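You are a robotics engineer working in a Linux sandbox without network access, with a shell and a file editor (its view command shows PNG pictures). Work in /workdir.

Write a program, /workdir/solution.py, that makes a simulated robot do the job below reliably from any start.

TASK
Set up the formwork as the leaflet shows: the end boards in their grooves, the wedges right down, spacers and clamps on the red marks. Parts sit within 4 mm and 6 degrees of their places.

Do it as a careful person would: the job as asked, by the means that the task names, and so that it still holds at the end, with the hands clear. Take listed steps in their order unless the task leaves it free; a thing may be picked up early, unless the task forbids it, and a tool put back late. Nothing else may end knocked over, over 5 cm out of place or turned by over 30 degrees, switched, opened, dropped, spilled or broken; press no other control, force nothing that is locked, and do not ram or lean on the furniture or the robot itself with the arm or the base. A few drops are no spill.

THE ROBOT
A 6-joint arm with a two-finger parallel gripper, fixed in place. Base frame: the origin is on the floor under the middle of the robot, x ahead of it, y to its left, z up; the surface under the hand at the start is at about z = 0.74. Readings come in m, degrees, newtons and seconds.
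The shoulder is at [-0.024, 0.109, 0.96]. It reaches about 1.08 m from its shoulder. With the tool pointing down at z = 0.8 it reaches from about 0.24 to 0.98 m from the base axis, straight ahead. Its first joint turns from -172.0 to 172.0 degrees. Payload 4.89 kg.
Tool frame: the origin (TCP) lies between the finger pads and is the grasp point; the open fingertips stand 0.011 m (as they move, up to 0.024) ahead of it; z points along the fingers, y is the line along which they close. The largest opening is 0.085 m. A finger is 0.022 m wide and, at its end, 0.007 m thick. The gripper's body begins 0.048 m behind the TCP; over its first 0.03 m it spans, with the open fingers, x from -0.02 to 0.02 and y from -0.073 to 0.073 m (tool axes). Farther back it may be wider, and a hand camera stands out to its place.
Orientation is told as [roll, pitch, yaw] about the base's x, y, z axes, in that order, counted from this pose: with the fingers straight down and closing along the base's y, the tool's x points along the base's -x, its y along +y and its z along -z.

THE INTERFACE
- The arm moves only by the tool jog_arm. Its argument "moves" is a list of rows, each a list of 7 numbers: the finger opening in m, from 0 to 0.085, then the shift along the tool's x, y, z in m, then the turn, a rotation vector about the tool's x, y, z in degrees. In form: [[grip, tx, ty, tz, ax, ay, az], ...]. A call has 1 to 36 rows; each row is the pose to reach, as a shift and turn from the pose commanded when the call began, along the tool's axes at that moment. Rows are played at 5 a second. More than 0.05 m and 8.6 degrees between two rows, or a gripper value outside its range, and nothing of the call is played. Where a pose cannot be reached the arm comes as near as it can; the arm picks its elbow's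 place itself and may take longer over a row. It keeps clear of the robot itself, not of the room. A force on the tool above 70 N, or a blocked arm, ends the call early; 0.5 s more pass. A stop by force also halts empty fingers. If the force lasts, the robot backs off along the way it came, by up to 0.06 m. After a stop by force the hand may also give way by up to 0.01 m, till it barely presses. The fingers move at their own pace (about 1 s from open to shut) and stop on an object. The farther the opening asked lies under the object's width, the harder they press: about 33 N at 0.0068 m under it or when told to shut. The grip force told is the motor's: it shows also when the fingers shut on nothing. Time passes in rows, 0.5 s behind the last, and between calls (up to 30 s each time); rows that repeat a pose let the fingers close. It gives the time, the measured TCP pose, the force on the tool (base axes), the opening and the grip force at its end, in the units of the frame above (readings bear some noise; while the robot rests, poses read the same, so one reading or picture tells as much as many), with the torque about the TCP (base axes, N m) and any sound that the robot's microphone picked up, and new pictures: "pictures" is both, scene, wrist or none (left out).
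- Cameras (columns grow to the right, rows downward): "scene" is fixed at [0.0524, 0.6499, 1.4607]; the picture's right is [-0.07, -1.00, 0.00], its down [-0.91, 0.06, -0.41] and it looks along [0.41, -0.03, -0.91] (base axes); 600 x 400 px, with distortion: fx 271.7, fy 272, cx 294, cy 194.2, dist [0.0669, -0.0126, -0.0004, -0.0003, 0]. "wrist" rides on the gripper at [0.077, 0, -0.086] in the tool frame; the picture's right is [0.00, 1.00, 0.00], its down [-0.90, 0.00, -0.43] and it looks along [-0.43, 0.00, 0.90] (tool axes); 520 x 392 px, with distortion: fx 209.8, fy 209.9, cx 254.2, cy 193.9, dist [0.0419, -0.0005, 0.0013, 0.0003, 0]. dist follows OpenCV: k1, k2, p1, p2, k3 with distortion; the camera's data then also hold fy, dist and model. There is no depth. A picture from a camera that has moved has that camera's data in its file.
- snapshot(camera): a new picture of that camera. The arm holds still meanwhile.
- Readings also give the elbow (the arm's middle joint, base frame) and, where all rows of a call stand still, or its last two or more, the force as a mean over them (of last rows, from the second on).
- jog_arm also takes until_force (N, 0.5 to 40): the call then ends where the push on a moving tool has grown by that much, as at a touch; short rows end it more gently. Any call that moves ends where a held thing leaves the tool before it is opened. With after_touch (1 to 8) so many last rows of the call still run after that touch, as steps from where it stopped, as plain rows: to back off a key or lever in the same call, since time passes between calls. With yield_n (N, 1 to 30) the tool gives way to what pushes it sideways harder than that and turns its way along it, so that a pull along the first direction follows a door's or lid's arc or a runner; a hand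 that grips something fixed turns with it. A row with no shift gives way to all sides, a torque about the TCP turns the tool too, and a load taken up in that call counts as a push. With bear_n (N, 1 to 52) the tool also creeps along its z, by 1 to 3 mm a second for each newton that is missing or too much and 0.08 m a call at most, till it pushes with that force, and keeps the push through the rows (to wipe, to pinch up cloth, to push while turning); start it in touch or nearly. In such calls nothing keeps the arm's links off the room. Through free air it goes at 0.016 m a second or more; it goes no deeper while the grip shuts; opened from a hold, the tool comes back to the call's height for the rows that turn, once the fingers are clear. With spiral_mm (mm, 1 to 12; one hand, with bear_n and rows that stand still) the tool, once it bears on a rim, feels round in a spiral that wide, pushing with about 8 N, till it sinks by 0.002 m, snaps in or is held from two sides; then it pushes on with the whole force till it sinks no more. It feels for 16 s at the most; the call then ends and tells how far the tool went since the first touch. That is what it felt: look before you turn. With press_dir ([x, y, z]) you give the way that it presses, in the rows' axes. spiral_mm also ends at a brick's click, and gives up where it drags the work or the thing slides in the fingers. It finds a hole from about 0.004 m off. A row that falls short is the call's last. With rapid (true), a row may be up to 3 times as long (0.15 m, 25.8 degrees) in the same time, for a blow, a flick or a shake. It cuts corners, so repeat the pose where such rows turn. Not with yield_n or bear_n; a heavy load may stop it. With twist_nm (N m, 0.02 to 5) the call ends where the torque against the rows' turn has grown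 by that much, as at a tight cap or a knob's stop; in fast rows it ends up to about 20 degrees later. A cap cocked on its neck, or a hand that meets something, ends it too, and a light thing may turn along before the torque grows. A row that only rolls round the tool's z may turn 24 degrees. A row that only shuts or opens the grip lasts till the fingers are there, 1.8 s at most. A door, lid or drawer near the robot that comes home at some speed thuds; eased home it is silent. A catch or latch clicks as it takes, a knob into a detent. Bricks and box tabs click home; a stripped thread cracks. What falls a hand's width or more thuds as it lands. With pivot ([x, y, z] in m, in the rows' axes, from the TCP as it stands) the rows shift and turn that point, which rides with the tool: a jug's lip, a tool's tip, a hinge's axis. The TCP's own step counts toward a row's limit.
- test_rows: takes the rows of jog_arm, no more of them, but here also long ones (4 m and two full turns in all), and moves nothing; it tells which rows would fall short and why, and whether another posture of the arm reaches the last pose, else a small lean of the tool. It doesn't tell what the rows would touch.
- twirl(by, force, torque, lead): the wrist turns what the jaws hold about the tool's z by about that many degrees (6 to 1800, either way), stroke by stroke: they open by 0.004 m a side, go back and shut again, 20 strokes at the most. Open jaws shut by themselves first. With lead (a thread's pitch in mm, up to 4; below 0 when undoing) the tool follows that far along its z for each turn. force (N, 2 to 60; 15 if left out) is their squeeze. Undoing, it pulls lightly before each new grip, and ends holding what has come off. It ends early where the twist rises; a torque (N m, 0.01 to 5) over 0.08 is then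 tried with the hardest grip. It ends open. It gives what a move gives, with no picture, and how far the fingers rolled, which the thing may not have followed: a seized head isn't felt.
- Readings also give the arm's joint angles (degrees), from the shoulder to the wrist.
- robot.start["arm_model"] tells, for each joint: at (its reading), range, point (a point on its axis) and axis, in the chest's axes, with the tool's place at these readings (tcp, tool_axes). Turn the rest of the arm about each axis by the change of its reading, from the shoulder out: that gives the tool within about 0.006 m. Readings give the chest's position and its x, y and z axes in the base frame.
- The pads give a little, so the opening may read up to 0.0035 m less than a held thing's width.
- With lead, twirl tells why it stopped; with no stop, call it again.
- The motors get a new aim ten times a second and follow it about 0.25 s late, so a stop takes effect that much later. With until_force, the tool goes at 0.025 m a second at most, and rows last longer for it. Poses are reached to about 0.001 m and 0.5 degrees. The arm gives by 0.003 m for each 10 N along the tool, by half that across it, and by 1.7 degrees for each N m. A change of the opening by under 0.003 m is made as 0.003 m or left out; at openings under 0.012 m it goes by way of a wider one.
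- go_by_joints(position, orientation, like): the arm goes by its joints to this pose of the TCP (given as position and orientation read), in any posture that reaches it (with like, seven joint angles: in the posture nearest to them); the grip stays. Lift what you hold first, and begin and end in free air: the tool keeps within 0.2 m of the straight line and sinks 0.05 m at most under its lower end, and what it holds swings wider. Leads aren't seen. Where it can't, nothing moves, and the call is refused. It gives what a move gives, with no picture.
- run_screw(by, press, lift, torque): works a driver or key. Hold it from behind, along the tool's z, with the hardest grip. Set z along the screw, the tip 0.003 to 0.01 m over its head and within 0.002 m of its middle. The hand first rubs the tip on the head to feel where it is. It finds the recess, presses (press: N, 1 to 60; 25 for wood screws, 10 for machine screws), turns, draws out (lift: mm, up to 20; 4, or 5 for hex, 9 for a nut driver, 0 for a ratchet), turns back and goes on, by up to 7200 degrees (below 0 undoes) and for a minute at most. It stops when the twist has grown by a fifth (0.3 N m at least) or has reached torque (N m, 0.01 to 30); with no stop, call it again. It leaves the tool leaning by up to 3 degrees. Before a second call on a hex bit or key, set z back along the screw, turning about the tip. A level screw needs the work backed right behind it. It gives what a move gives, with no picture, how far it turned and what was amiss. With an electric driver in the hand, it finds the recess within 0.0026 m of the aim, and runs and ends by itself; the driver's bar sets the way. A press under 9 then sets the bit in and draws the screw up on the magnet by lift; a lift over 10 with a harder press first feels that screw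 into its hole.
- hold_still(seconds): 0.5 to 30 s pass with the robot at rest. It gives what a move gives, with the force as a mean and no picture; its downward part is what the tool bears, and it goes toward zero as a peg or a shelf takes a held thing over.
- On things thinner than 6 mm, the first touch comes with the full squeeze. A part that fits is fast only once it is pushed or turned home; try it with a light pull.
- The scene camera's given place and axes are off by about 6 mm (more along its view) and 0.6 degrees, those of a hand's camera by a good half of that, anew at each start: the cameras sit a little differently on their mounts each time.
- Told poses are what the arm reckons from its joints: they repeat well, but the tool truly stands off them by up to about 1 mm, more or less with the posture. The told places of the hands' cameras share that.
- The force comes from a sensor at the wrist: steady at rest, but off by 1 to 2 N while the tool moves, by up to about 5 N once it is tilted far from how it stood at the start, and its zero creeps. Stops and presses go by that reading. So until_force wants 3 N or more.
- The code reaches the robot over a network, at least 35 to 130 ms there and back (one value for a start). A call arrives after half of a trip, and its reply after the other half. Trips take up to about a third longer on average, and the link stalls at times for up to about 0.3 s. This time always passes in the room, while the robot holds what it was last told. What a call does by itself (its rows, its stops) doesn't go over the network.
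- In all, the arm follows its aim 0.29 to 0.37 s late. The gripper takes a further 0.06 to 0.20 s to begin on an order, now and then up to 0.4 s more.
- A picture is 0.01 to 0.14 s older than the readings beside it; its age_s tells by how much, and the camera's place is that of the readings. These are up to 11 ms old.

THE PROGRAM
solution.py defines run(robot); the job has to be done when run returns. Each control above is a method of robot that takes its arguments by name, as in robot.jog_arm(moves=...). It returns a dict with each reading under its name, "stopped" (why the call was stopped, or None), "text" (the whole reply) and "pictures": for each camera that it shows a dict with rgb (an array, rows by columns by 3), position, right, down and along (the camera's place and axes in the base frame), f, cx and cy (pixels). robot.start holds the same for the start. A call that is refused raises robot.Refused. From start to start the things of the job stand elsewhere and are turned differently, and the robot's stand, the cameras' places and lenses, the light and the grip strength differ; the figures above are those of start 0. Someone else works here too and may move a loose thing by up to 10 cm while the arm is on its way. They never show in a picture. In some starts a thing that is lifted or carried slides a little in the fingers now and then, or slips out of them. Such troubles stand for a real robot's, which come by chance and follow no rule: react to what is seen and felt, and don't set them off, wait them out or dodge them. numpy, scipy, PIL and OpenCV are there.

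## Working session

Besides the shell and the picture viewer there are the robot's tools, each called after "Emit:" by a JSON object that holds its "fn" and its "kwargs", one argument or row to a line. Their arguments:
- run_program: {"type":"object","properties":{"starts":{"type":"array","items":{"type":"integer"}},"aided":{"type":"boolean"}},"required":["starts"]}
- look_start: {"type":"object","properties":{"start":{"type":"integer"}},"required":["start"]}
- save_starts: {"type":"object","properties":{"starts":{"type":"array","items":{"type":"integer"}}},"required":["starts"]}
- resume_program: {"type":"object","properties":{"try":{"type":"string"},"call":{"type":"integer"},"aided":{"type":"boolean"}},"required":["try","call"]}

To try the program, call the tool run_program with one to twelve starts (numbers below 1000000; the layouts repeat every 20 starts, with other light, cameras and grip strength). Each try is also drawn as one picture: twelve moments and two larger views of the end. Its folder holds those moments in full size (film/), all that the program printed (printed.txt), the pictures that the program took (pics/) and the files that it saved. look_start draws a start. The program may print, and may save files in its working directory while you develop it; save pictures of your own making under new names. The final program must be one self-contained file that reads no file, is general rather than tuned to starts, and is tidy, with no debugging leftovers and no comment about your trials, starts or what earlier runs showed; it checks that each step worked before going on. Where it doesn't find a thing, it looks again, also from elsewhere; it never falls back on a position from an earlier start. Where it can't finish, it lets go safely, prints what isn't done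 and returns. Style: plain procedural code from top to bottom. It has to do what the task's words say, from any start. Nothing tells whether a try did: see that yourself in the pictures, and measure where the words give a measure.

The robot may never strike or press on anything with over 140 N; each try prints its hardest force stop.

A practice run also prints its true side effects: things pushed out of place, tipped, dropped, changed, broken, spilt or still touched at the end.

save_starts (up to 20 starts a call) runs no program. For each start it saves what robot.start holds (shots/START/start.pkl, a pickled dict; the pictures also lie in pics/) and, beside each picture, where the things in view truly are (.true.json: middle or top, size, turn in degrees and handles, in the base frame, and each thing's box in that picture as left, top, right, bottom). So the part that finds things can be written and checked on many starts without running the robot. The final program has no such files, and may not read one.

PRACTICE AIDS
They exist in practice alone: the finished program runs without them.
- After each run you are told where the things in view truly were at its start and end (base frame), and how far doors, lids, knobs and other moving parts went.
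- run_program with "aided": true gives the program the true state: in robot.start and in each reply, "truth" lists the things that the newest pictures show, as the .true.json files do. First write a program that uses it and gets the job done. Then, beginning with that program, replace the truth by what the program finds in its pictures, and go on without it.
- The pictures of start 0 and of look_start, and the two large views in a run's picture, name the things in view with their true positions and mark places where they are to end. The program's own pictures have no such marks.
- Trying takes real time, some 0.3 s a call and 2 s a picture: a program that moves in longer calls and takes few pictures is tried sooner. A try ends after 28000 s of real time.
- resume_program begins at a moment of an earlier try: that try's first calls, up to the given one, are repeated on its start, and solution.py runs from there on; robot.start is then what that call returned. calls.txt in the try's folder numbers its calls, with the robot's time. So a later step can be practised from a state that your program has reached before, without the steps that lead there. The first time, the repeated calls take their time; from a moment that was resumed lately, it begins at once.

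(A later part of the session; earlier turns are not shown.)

```bash
cd /workdir; cat > solution.py <<'EOF'
import numpy as np, cv2, json
from scipy.spatial.transform import Rotation as Rot
R0=np.diag([-1.,1,-1])
def Rof(o): return Rot.from_euler('xyz',o,degrees=True).as_matrix()@R0
def oof(R): return Rot.from_matrix(R@R0.T).as_euler('xyz',degrees=True)
def run(robot):
    s=robot.start
    print(s['text']); print(s.get('truth'))
    S=dict(p=np.array(s['position']),R=Rof(s['orientation']))
    def go(p,R,g=0.085,pictures=None):
        p=np.array(p,float)
        d=S['R'].T@(p-S['p']); w=Rot.from_matrix(S['R'].T@R).as_rotvec(degrees=True)
        n=int(max(2,np.ceil(np.linalg.norm(d)/0.04),np.ceil(np.linalg.norm(w)/8)))
        rows=[[g,*(d*k/n),*(w*k/n)] for k in range(1,n+1)]+[[g,*d,*w]]
        kw=dict(pictures=pictures) if pictures else {}
        r=robot.jog_arm(moves=[[float(x) for x in q] for q in rows],**kw)
        S['p']=p;S['R']=R
        print('goal',p.round(4),oof(R).round(1),'->',r['position'],r['orientation'],r['stopped'])
        return r
    def look(target,dist,o):
        R=Rof(o); al=R@np.array([-0.43,0,0.9025]); cam=np.array(target)-dist*al
        return go(cam-R@np.array([0.077,0,-0.086]),R,pictures='wrist')
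    c=np.array([0.93,0.16,0.873])
    r=look(c,0.33,[0,-35,3]); print(r['text'])
    for dy in (0.15,0.05,-0.05,-0.15):
        look(c+[0.02,dy,0.06],0.19,[0,-35,3])
    for dy in (-0.15,-0.05,0.05,0.15):
        look(c+[-0.02,dy,-0.02],0.19,[0,-30,3])
    go([0.6,0.15,1.05],Rof([0,0,0]))
    r=look([0.69,0.15,0.75],0.28,[0,20,0])
    print(r.get('truth'))
    look([0.69,0.15,0.75],0.25,[0,0,0])
    look([0.67,0.42,0.77],0.25,[0,0,0])
    look([0.56,0.59,0.76],0.22,[0,0,0])
    look([0.67,-0.15,0.77],0.25,[0,0,0])
    look([0.8,-0.15,0.79],0.2,[0,0,0])
    look([0.62,-0.28,0.77],0.2,[0,0,0])
    look([0.43,-0.14,0.76],0.17,[0,0,0])
EOF
```

```text
(no output)
```

Emit:
{"fn": "run_program", "kwargs": {
  "starts": [4],
  "aided": true
}}

```text
start 4: the program ran to its end; ended at 36 s after 18 calls; force stops 0; side effects: none; picture: runs/003_start4/film.png
truly, at the start (base frame, m): side board middle [0.686, 0.375, 0.775], turned 176.0 degrees; end board middle [0.648, -0.135, 0.775], turned 7.0 degrees; oak wedge middle [0.861, -0.168, 0.782], turned -66.0 degrees; bar spacer middle [0.434, -0.141, 0.753], turned -139.0 degrees; reinforcing bar middle [0.555, 0.608, 0.757], turned -87.0 degrees; duct pipe middle [0.64, -0.353, 0.775], turned -173.0 degrees; form clamp middle [0.673, -0.25, 0.761], turned -91.0 degrees; side board middle [0.664, 0.459, 0.775], turned 5.0 degrees; end board middle [0.735, -0.123, 0.775], turned -9.0 degrees; oak wedge middle [0.799, -0.15, 0.788], turned -89.0 degrees; bar spacer middle [0.593, -0.077, 0.753], turned 103.0 degrees; reinforcing bar middle [0.557, 0.567, 0.757], turned -87.0 degrees; duct pipe middle [0.861, -0.23, 0.775], turned 173.0 degrees; form clamp middle [0.595, -0.299, 0.761], turned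 -88.0 degrees; leaflet middle [0.96, 0.158, 0.873], turned -87.0 degrees; wedge stand middle [0.798, -0.116, 0.758], turned -89.0 degrees
truly, at the end (base frame, m): side board middle [0.686, 0.375, 0.775], turned 176.0 degrees; end board middle [0.648, -0.135, 0.775], turned 7.0 degrees; oak wedge middle [0.861, -0.168, 0.782], turned -66.0 degrees; bar spacer middle [0.434, -0.141, 0.753], turned -139.0 degrees; reinforcing bar middle [0.555, 0.608, 0.757], turned -87.0 degrees; duct pipe middle [0.64, -0.353, 0.775], turned -173.0 degrees; form clamp middle [0.673, -0.25, 0.761], turned -91.0 degrees; side board middle [0.664, 0.459, 0.775], turned 5.0 degrees; end board middle [0.735, -0.123, 0.775], turned -9.0 degrees; oak wedge middle [0.799, -0.15, 0.788], turned -89.0 degrees; bar spacer middle [0.593, -0.077, 0.753], turned 103.0 degrees; reinforcing bar middle [0.557, 0.567, 0.757], turned -87.0 degrees; duct pipe middle [0.861, -0.23, 0.775], turned 173.0 degrees; form clamp middle [0.595, -0.299, 0.761], turned -88.0 degrees; wedge stand middle [0.798, -0.116, 0.758], turned -89.0 degrees
t_top_z': [0.74, 0.825]}, {'name': 'bar spacer', 'centre': [0.434, -0.141, 0.753], 'size': [0.102, 0.022, 0.027], 'yaw': -139.0, 'tilt': 0, 'foot_top_z': [0.74, 0.767]}, {'name': 'reinforcing bar', 'centre': [0.555, 0.608, 0.757], 'size': [0.01, 0.01, 0.215], 'yaw': -87.0, 'tilt': 90, 'foot_top_z': [0.751, 0.762]}, {'name': 'duct pipe', 'centre': [0.64, -0.353, 0.775], 'size': [0.025, 0.025, 0.07], 'yaw': -173.0, 'tilt': 0, 'foot_top_z': [0.74, 0.81]}, {'name': 'form clamp', 'centre': [0.673, -0.25, 0.761], 'size': [0.02, 0.162, 0.042], 'yaw': -91.0, 'tilt': 0, 'foot_top_z': [0.74, 0.782]}, {'name': 'side board', 'centre': [0.664, 0.459, 0.775], 'size': [0.3, 0.021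, 0.07], 'yaw': 5.0, 'tilt': 0, 'foot_top_z': [0.74, 0.81]}, {'name': 'end board', 'centre': [0.735, -0.123, 0.775], 'size': [0.015, 0.115, 0.07], 'yaw': -9.0, 'tilt': 0, 'foot_top_z': [0.74, 0.81]}, {'name': 'oak wedge', 'centre': [0.799, -0.15, 0.788], 'size': [0.035, 0.02, 0.085], 'yaw': -89.0, 'tilt': 0, 'foot_top_z': [0.746, 0.831]}, {'name': 'bar spacer', 'centre': [0.593, -0.077, 0.753], 'size': [0.102, 0.022, 0.027], 'yaw': 103.0, 'tilt': 0, 'foot_top_z': [0.74, 0.767]}, {'name': 'reinforcing bar', 'centre': [0.557, 0.567, 0.757], 'size': [0.01, 0.01, 0.215], 'yaw': -87.0, 'tilt': 90, 'foot_top_z': [0.751, 0.762]}, {'name': 'duct pipe', 'centre': [0.861, -0.23, 0.775], 'size': [0.025, 0.025, 0.07], 'yaw': 173.0, 'tilt': 0, 'foot_top_z': [0.74, 0.81]}, {'name': 'form clamp', 'centre': [0.595, -0.299, 0.761], 'size': [0.02, 0.162, 0.042], 'yaw': -88.0, 'tilt': 0, 'foot_top_z': [0.74, 0.782]}, {'name': 'leaflet', 'centre': [0.96, 0.158, 0.873], 'size': [0.42, 0.193, 0.265], 'yaw': -87.0, 'tilt': 0, 'foot_top_z': [0.74, 1.005]}, {'name': 'wedge stand', 'centre': [0.798, -0.116, 0.758], 'size': [0.12, 0.05, 0.036], 'yaw': -89.0, 'tilt': 0, 'foot_top_z': [0.74, 0.776]}]
goal [0.6595 0.15   0.8896] [0. 0. 0.] -> [0.6592, 0.1496, 0.8901] [0.1, -0.2, 0.1] None
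goal [0.6395 0.42   0.9096] [0. 0. 0.] -> [0.6396, 0.4201, 0.9092] [0.0, -0.1, 0.1] None
goal [0.5424 0.59   0.8726] [0. 0. 0.] -> [0.5424, 0.5899, 0.8722] [0.0, -0.1, 0.1] None
goal [ 0.6395 -0.15    0.9096] [0. 0. 0.] -> [0.6388, -0.1507, 0.9094] [0.1, -0.1, 0.1] None
goal [ 0.791  -0.15    0.8845] [0. 0. 0.] -> [0.7904, -0.15, 0.8848] [0.1, 0.0, 0.1] None
goal [ 0.611  -0.28    0.8645] [0. 0. 0.] -> [0.6103, -0.2801, 0.8644] [0.1, -0.1, 0.1] None
goal [ 0.4339 -0.14    0.8274] [0. 0. 0.] -> [0.4336, -0.1395, 0.8277] [0.0, -0.1, 0.1] None
```

```bash
cd /workdir; ls runs/003_start4 runs/003_start4/pics; cat runs/003_start4/calls.txt | cut -c1-200; grep -v "^\[{" runs/003_start4/printed.txt | cut -c1-300 | head -70; python3 -c "
import cv2,glob,numpy as np
fs=sorted(glob.glob('runs/003_start4/pics/*wrist.png')); print(fs)
"
```

```text
runs/003_start4:
calls.txt
film
film.png
pics
printed.txt
solution.py

runs/003_start4/pics:
000_scene.json
000_scene.png
000_wrist.json
000_wrist.png
001_wrist.json
001_wrist.png
002_wrist.json
002_wrist.png
003_wrist.json
003_wrist.png
005_wrist.json
005_wrist.png
006_wrist.json
006_wrist.png
007_wrist.json
007_wrist.png
008_wrist.json
008_wrist.png
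010_wrist.json
010_wrist.png
011_wrist.json
011_wrist.png
014_wrist.json
014_wrist.png
015_wrist.json
015_wrist.png
016_wrist.json
016_wrist.png
018_wrist.json
018_wrist.png
019_wrist.json
019_wrist.png
021_wrist.json
021_wrist.png
022_wrist.json
022_wrist.png
023_wrist.json
023_wrist.png
1 2.1 s jog_arm
2 4.2 s jog_arm
3 5.9 s jog_arm
4 7.5 s jog_arm
5 9.0 s jog_arm
6 10.5 s jog_arm
7 12.0 s jog_arm
8 13.5 s jog_arm
9 15.1 s jog_arm
10 17.8 s jog_arm
11 19.8 s jog_arm
12 21.3 s jog_arm
13 23.6 s jog_arm
14 25.6 s jog_arm
15 30.3 s jog_arm
16 32.0 s jog_arm
17 34.1 s jog_arm
18 36.3 s jog_arm
clock: 0.0
position: [0.5512, 0.1575, 1.0108]
orientation: [0.0, 0.0, 0.1]
force: [0.0, 0.0, 0.0]
ft_torque: [0.0, 0.0, 0.0]
width: 0.0851
grip_force: 0.1
joint angles: [2.8, 3.9, 0.0, 105.7, 109.6, 90.0, 2.7]
elbow: [0.0881, 0.008, 1.3839]
chest position: [0.0001, 0.0002, 0.96]
chest axes: [[1.0, 0.0, 0.0], [0.0, 1.0, 0.0], [0.0, 0.0, 1.0]]
goal [0.7556 0.1509 1.0093] [ -0. -35.   3.] -> [0.7552, 0.1504, 1.0092] [0.1, -35.1, 3.0] None
clock: 2.1
position: [0.7552, 0.1504, 1.0092]
orientation: [0.1, -35.1, 3.0]
force: [-0.1, 0.3, 0.7]
ft_torque: [-0.06, 0.0, -0.04]
width: 0.0851
grip_force: 0.0
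joint angles: [0.9, 20.0, 0.0, 102.3, 157.3, 88.7, -1.7]
elbow: [0.2049, 0.0088, 1.359]
joints allow a turn about the tool's z of: [170.0, -170.0]
chest position: [0.0001, 0.0002, 0.96]
chest axes: [[1.0, 0.0, 0.0], [0.0, 1.0, 0.0], [0.0, 0.0, 1.0]]
goal [0.8972 0.3072 1.0003] [ -0. -35.   3.] -> [0.8965, 0.3078, 1.0003] [0.1, -35.0, 3.0] None
goal [0.8972 0.2072 1.0003] [ -0. -35.   3.] -> [0.8976, 0.2069, 1.0002] [0.1, -35.1, 3.0] None
goal [0.8972 0.1072 1.0003] [ -0. -35.   3.] -> [0.8969, 0.1069, 1.0005] [0.1, -35.1, 3.0] None
goal [0.8972 0.0072 1.0003] [ -0. -35.   3.] -> [0.8972, 0.0067, 1.0004] [0.1, -35.1, 3.0] None
goal [0.8633 0.0076 0.9247] [  0. -30.   3.] -> [0.8631, 0.0069, 0.9248] [0.0, -30.1, 3.0] None
goal [0.8633 0.1076 0.9247] [  0. -30.   3.] -> [0.8628, 0.1072, 0.924] [0.0, -30.0, 3.0] None
goal [0.8633 0.2076 0.9247] [  0. -30.   3.] -> [0.863, 0.2076, 0.9246] [0.0, -30.0, 3.0] None
goal [0.8633 0.3076 0.9247] [  0. -30.   3.] -> [0.8628, 0.3073, 0.9246] [0.0, -30.0, 3.0] None
goal [0.6  0.15 1.05] [0. 0. 0.] -> [0.5995, 0.15, 1.0499] [0.1, -0.1, 0.1] None
goal [0.7062 0.15   0.9215] [ 0. 20.  0.] -> [0.706, 0.1496, 0.9209] [0.0, 19.9, 0.1] None
goal [0.6595 0.15   0.8896] [0. 0. 0.] -> [0.6592, 0.1496, 0.8901] [0.1, -0.2, 0.1] None
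goal [0.6395 0.42   0.9096] [0. 0. 0.] -> [0.6396, 0.4201, 0.9092] [0.0, -0.1, 0.1] None
goal [0.5424 0.59   0.8726] [0. 0. 0.] -> [0.5424, 0.5899, 0.8722] [0.0, -0.1, 0.1] None
goal [ 0.6395 -0.15    0.9096] [0. 0. 0.] -> [0.6388, -0.1507, 0.9094] [0.1, -0.1, 0.1] None
goal [ 0.791  -0.15    0.8845] [0. 0. 0.] -> [0.7904, -0.15, 0.8848] [0.1, 0.0, 0.1] None
goal [ 0.611  -0.28    0.8645] [0. 0. 0.] -> [0.6103, -0.2801, 0.8644] [0.1, -0.1, 0.1] None
goal [ 0.4339 -0.14    0.8274] [0. 0. 0.] -> [0.4336, -0.1395, 0.8277] [0.0, -0.1, 0.1] None
['runs/003_start4/pics/000_wrist.png', 'runs/003_start4/pics/001_wrist.png', 'runs/003_start4/pics/002_wrist.png', 'runs/003_start4/pics/003_wrist.png', 'runs/003_start4/pics/005_wrist.png', 'runs/003_start4/pics/006_wrist.png', 'runs/003_start4/pics/007_wrist.png', 'runs/003_start4/pics/008_wrist.png', 'runs/003_start4/pics/010_wrist.png', 'runs/003_start4/pics/011_wrist.png', 'runs/003_start4/pics/014_wrist.png', 'runs/003_start4/pics/015_wrist.png', 'runs/003_start4/pics/016_wrist.png', 'runs/003_start4/pics/018_wrist.png', 'runs/003_start4/pics/019_wrist.png', 'runs/003_start4/pics/021_wrist.png', 'runs/003_start4/pics/022_wrist.png', 'runs/003_start4/pics/023_wrist.png']
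```

View /workdir/runs/003_start4/film.png

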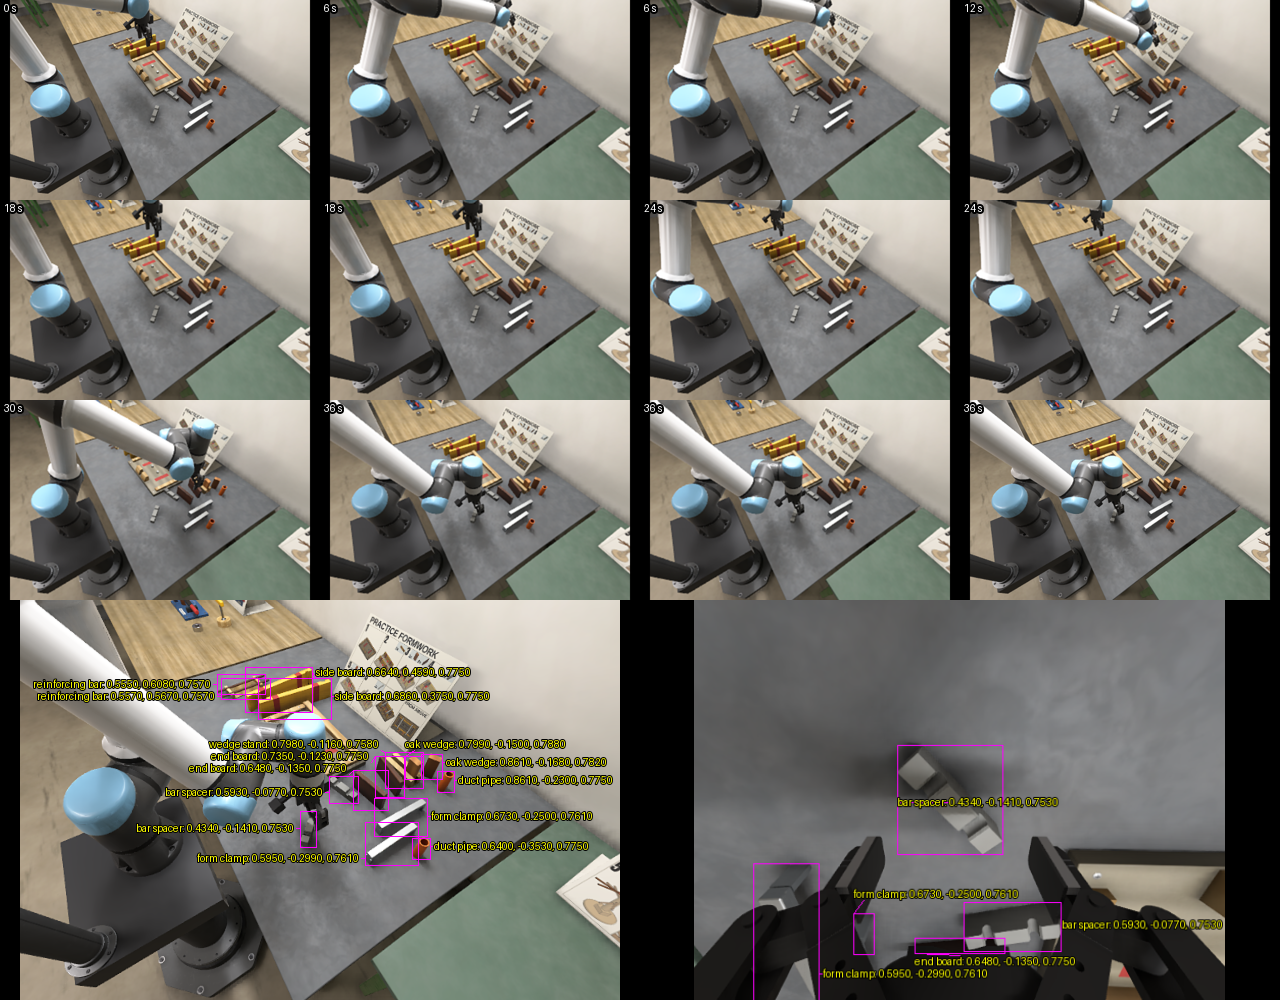

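```bash
cd /workdir; python3 -c "
import cv2,glob,numpy as np
fs=sorted(glob.glob('runs/003_start4/pics/*wrist.png'))[1:]
ims=[cv2.imread(f)[::-1,::-1] for f in fs]
cv2.imwrite('v/a.png',cv2.resize(ims[0],None,fx=2.5,fy=2.5,interpolation=cv2.INTER_CUBIC))
def crop(i): return cv2.resize(ims[i][90:330,130:400],None,fx=3,fy=3,interpolation=cv2.INTER_CUBIC)
cv2.imwrite('v/b.png',np.vstack([np.hstack([crop(1),crop(2)]),np.hstack([crop(3),crop(4)])]))
cv2.imwrite('v/c.png',np.vstack([np.hstack([crop(8),crop(7)]),np.hstack([crop(6),crop(5)])]))
"
```

```text
(no output)
```

View /workdir/v/a.png

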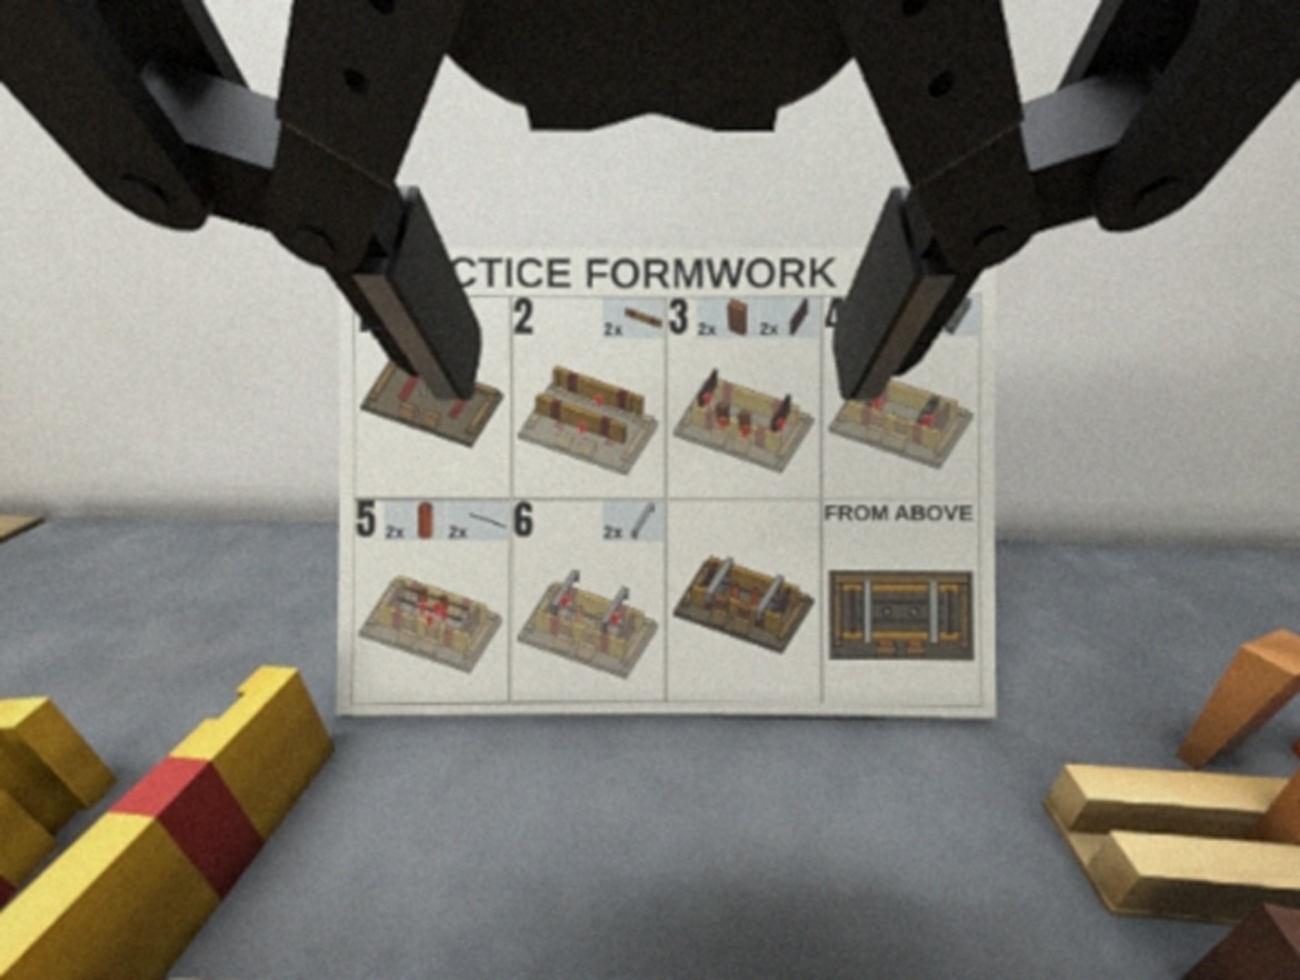

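View /workdir/v/b.png

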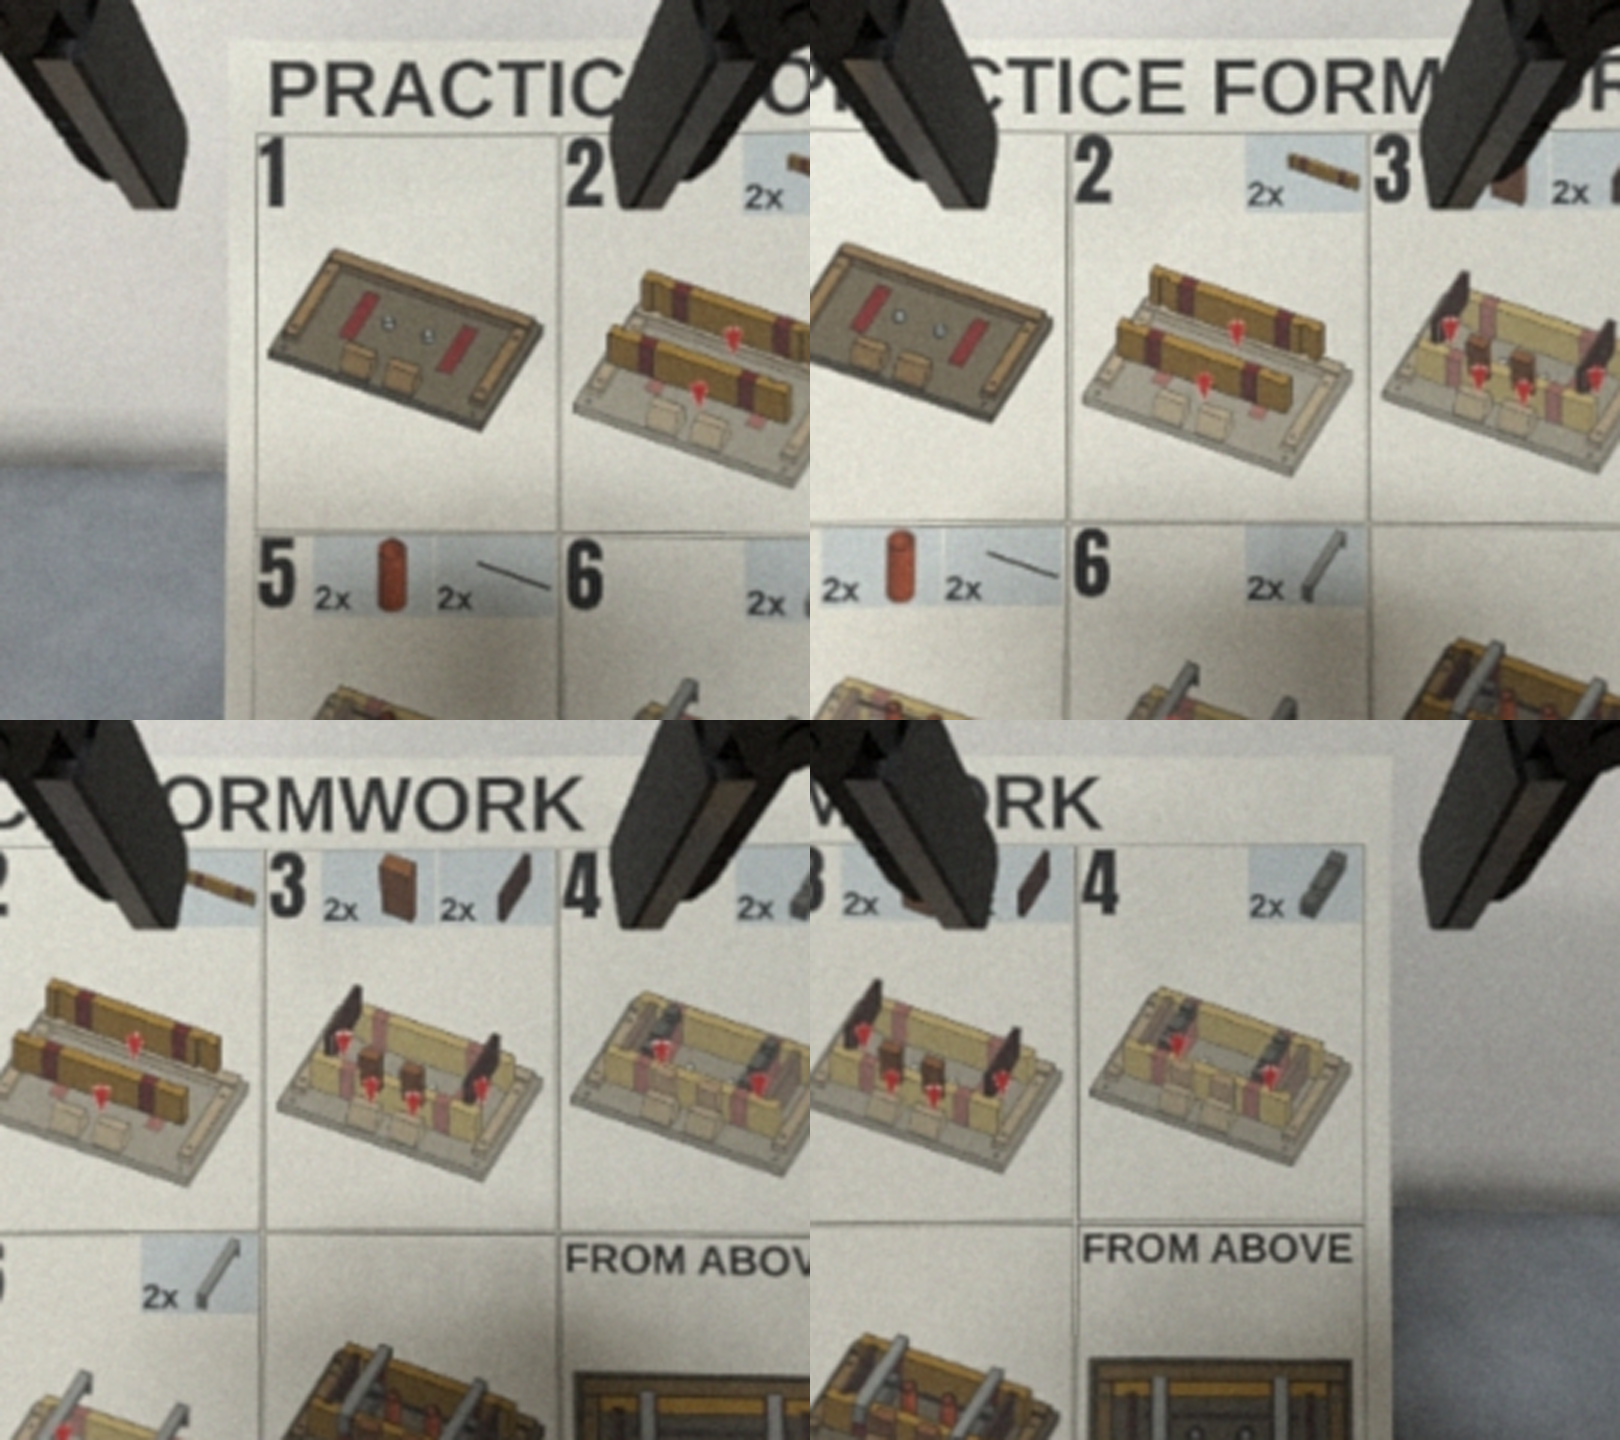

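View /workdir/v/c.png

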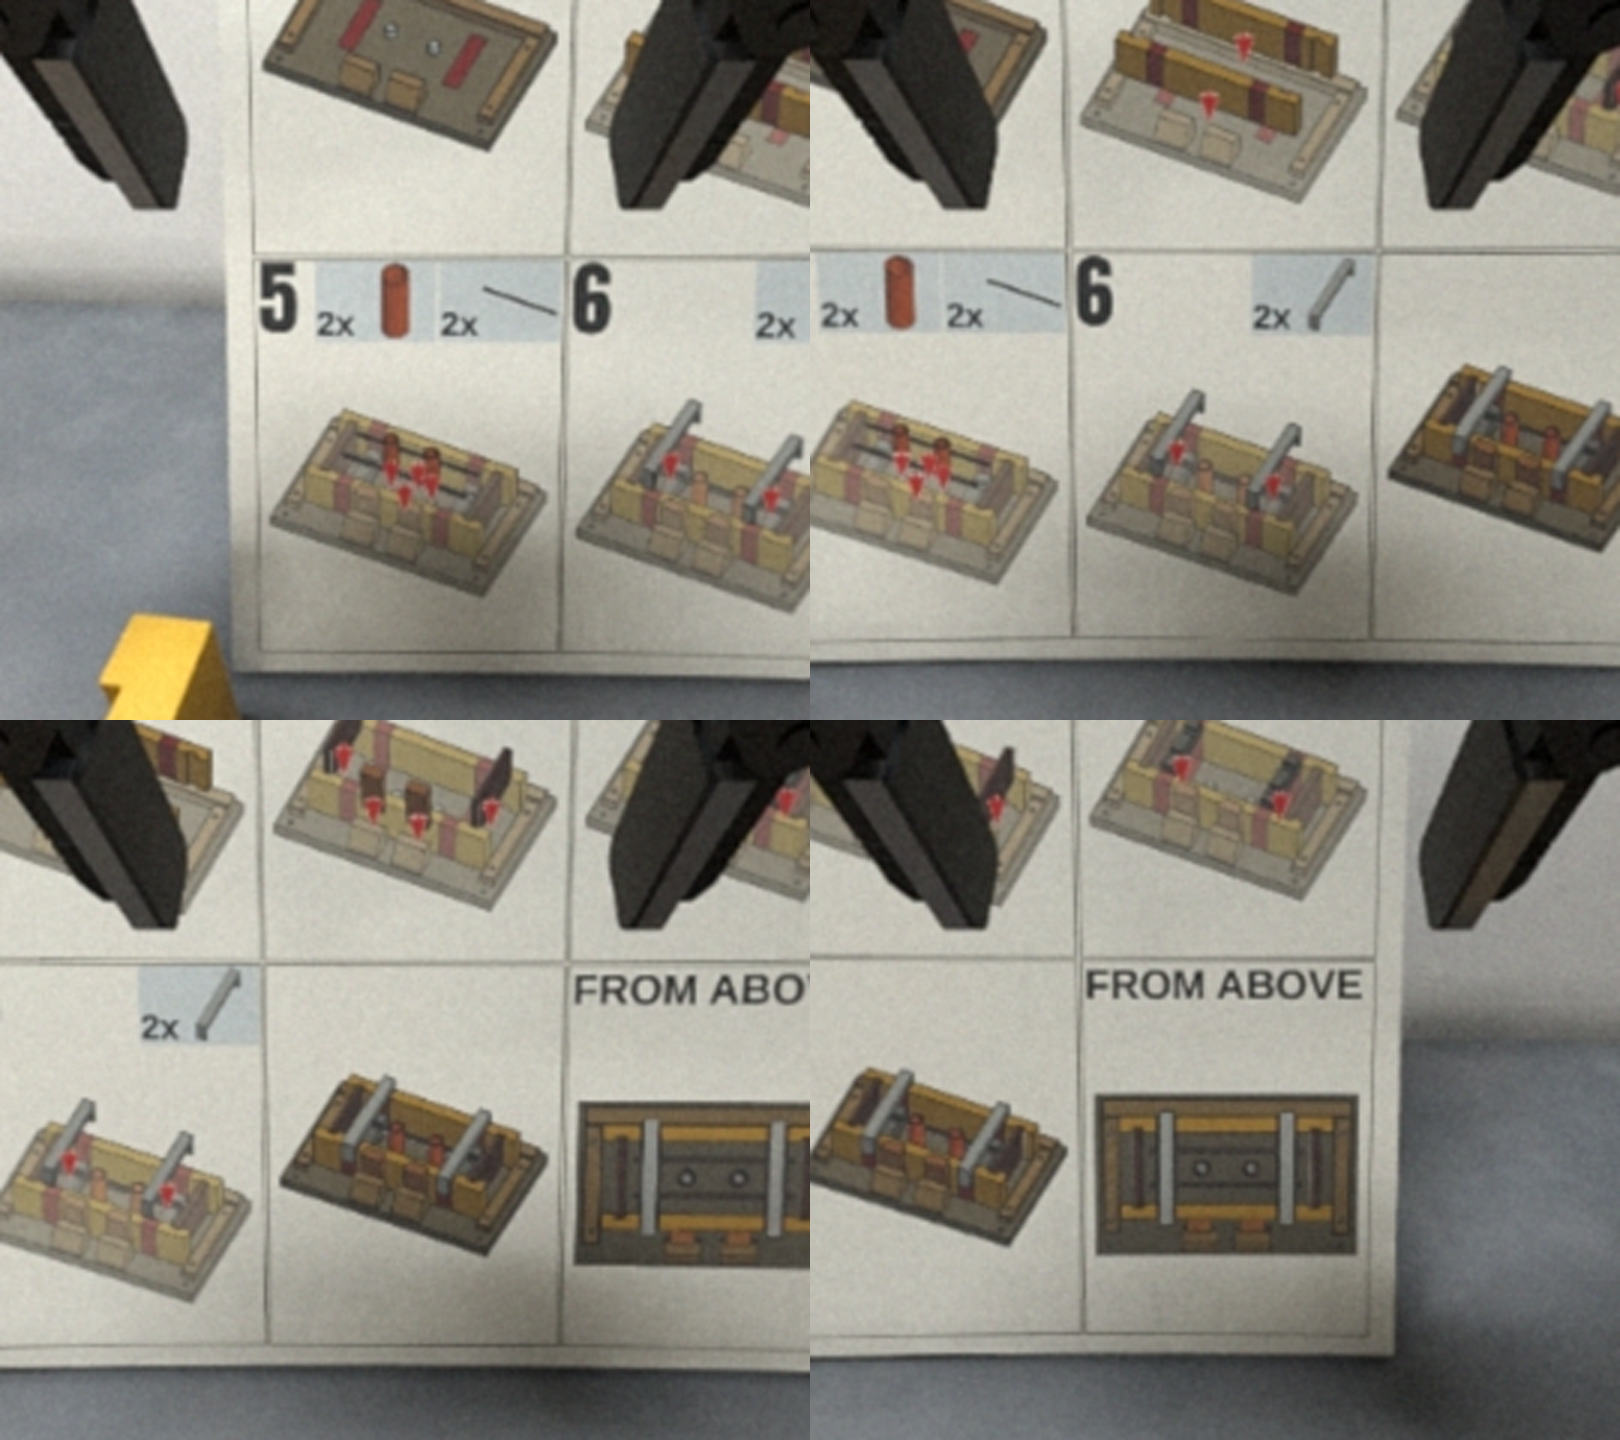

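```bash
cd /workdir; python3 -c "
import cv2,glob,numpy as np
fs=sorted(glob.glob('runs/003_start4/pics/*wrist.png'))[1:]
ims=[cv2.resize(cv2.imread(f)[::-1,::-1],None,fx=1.8,fy=1.8,interpolation=cv2.INTER_CUBIC) for f in fs]
cv2.imwrite('v/a.png',np.vstack([np.hstack(ims[9:11]),np.hstack(ims[11:13])]))
cv2.imwrite('v/b.png',np.vstack([np.hstack(ims[13:15]),np.hstack(ims[15:17])]))
"
```

```text
(no output)
```

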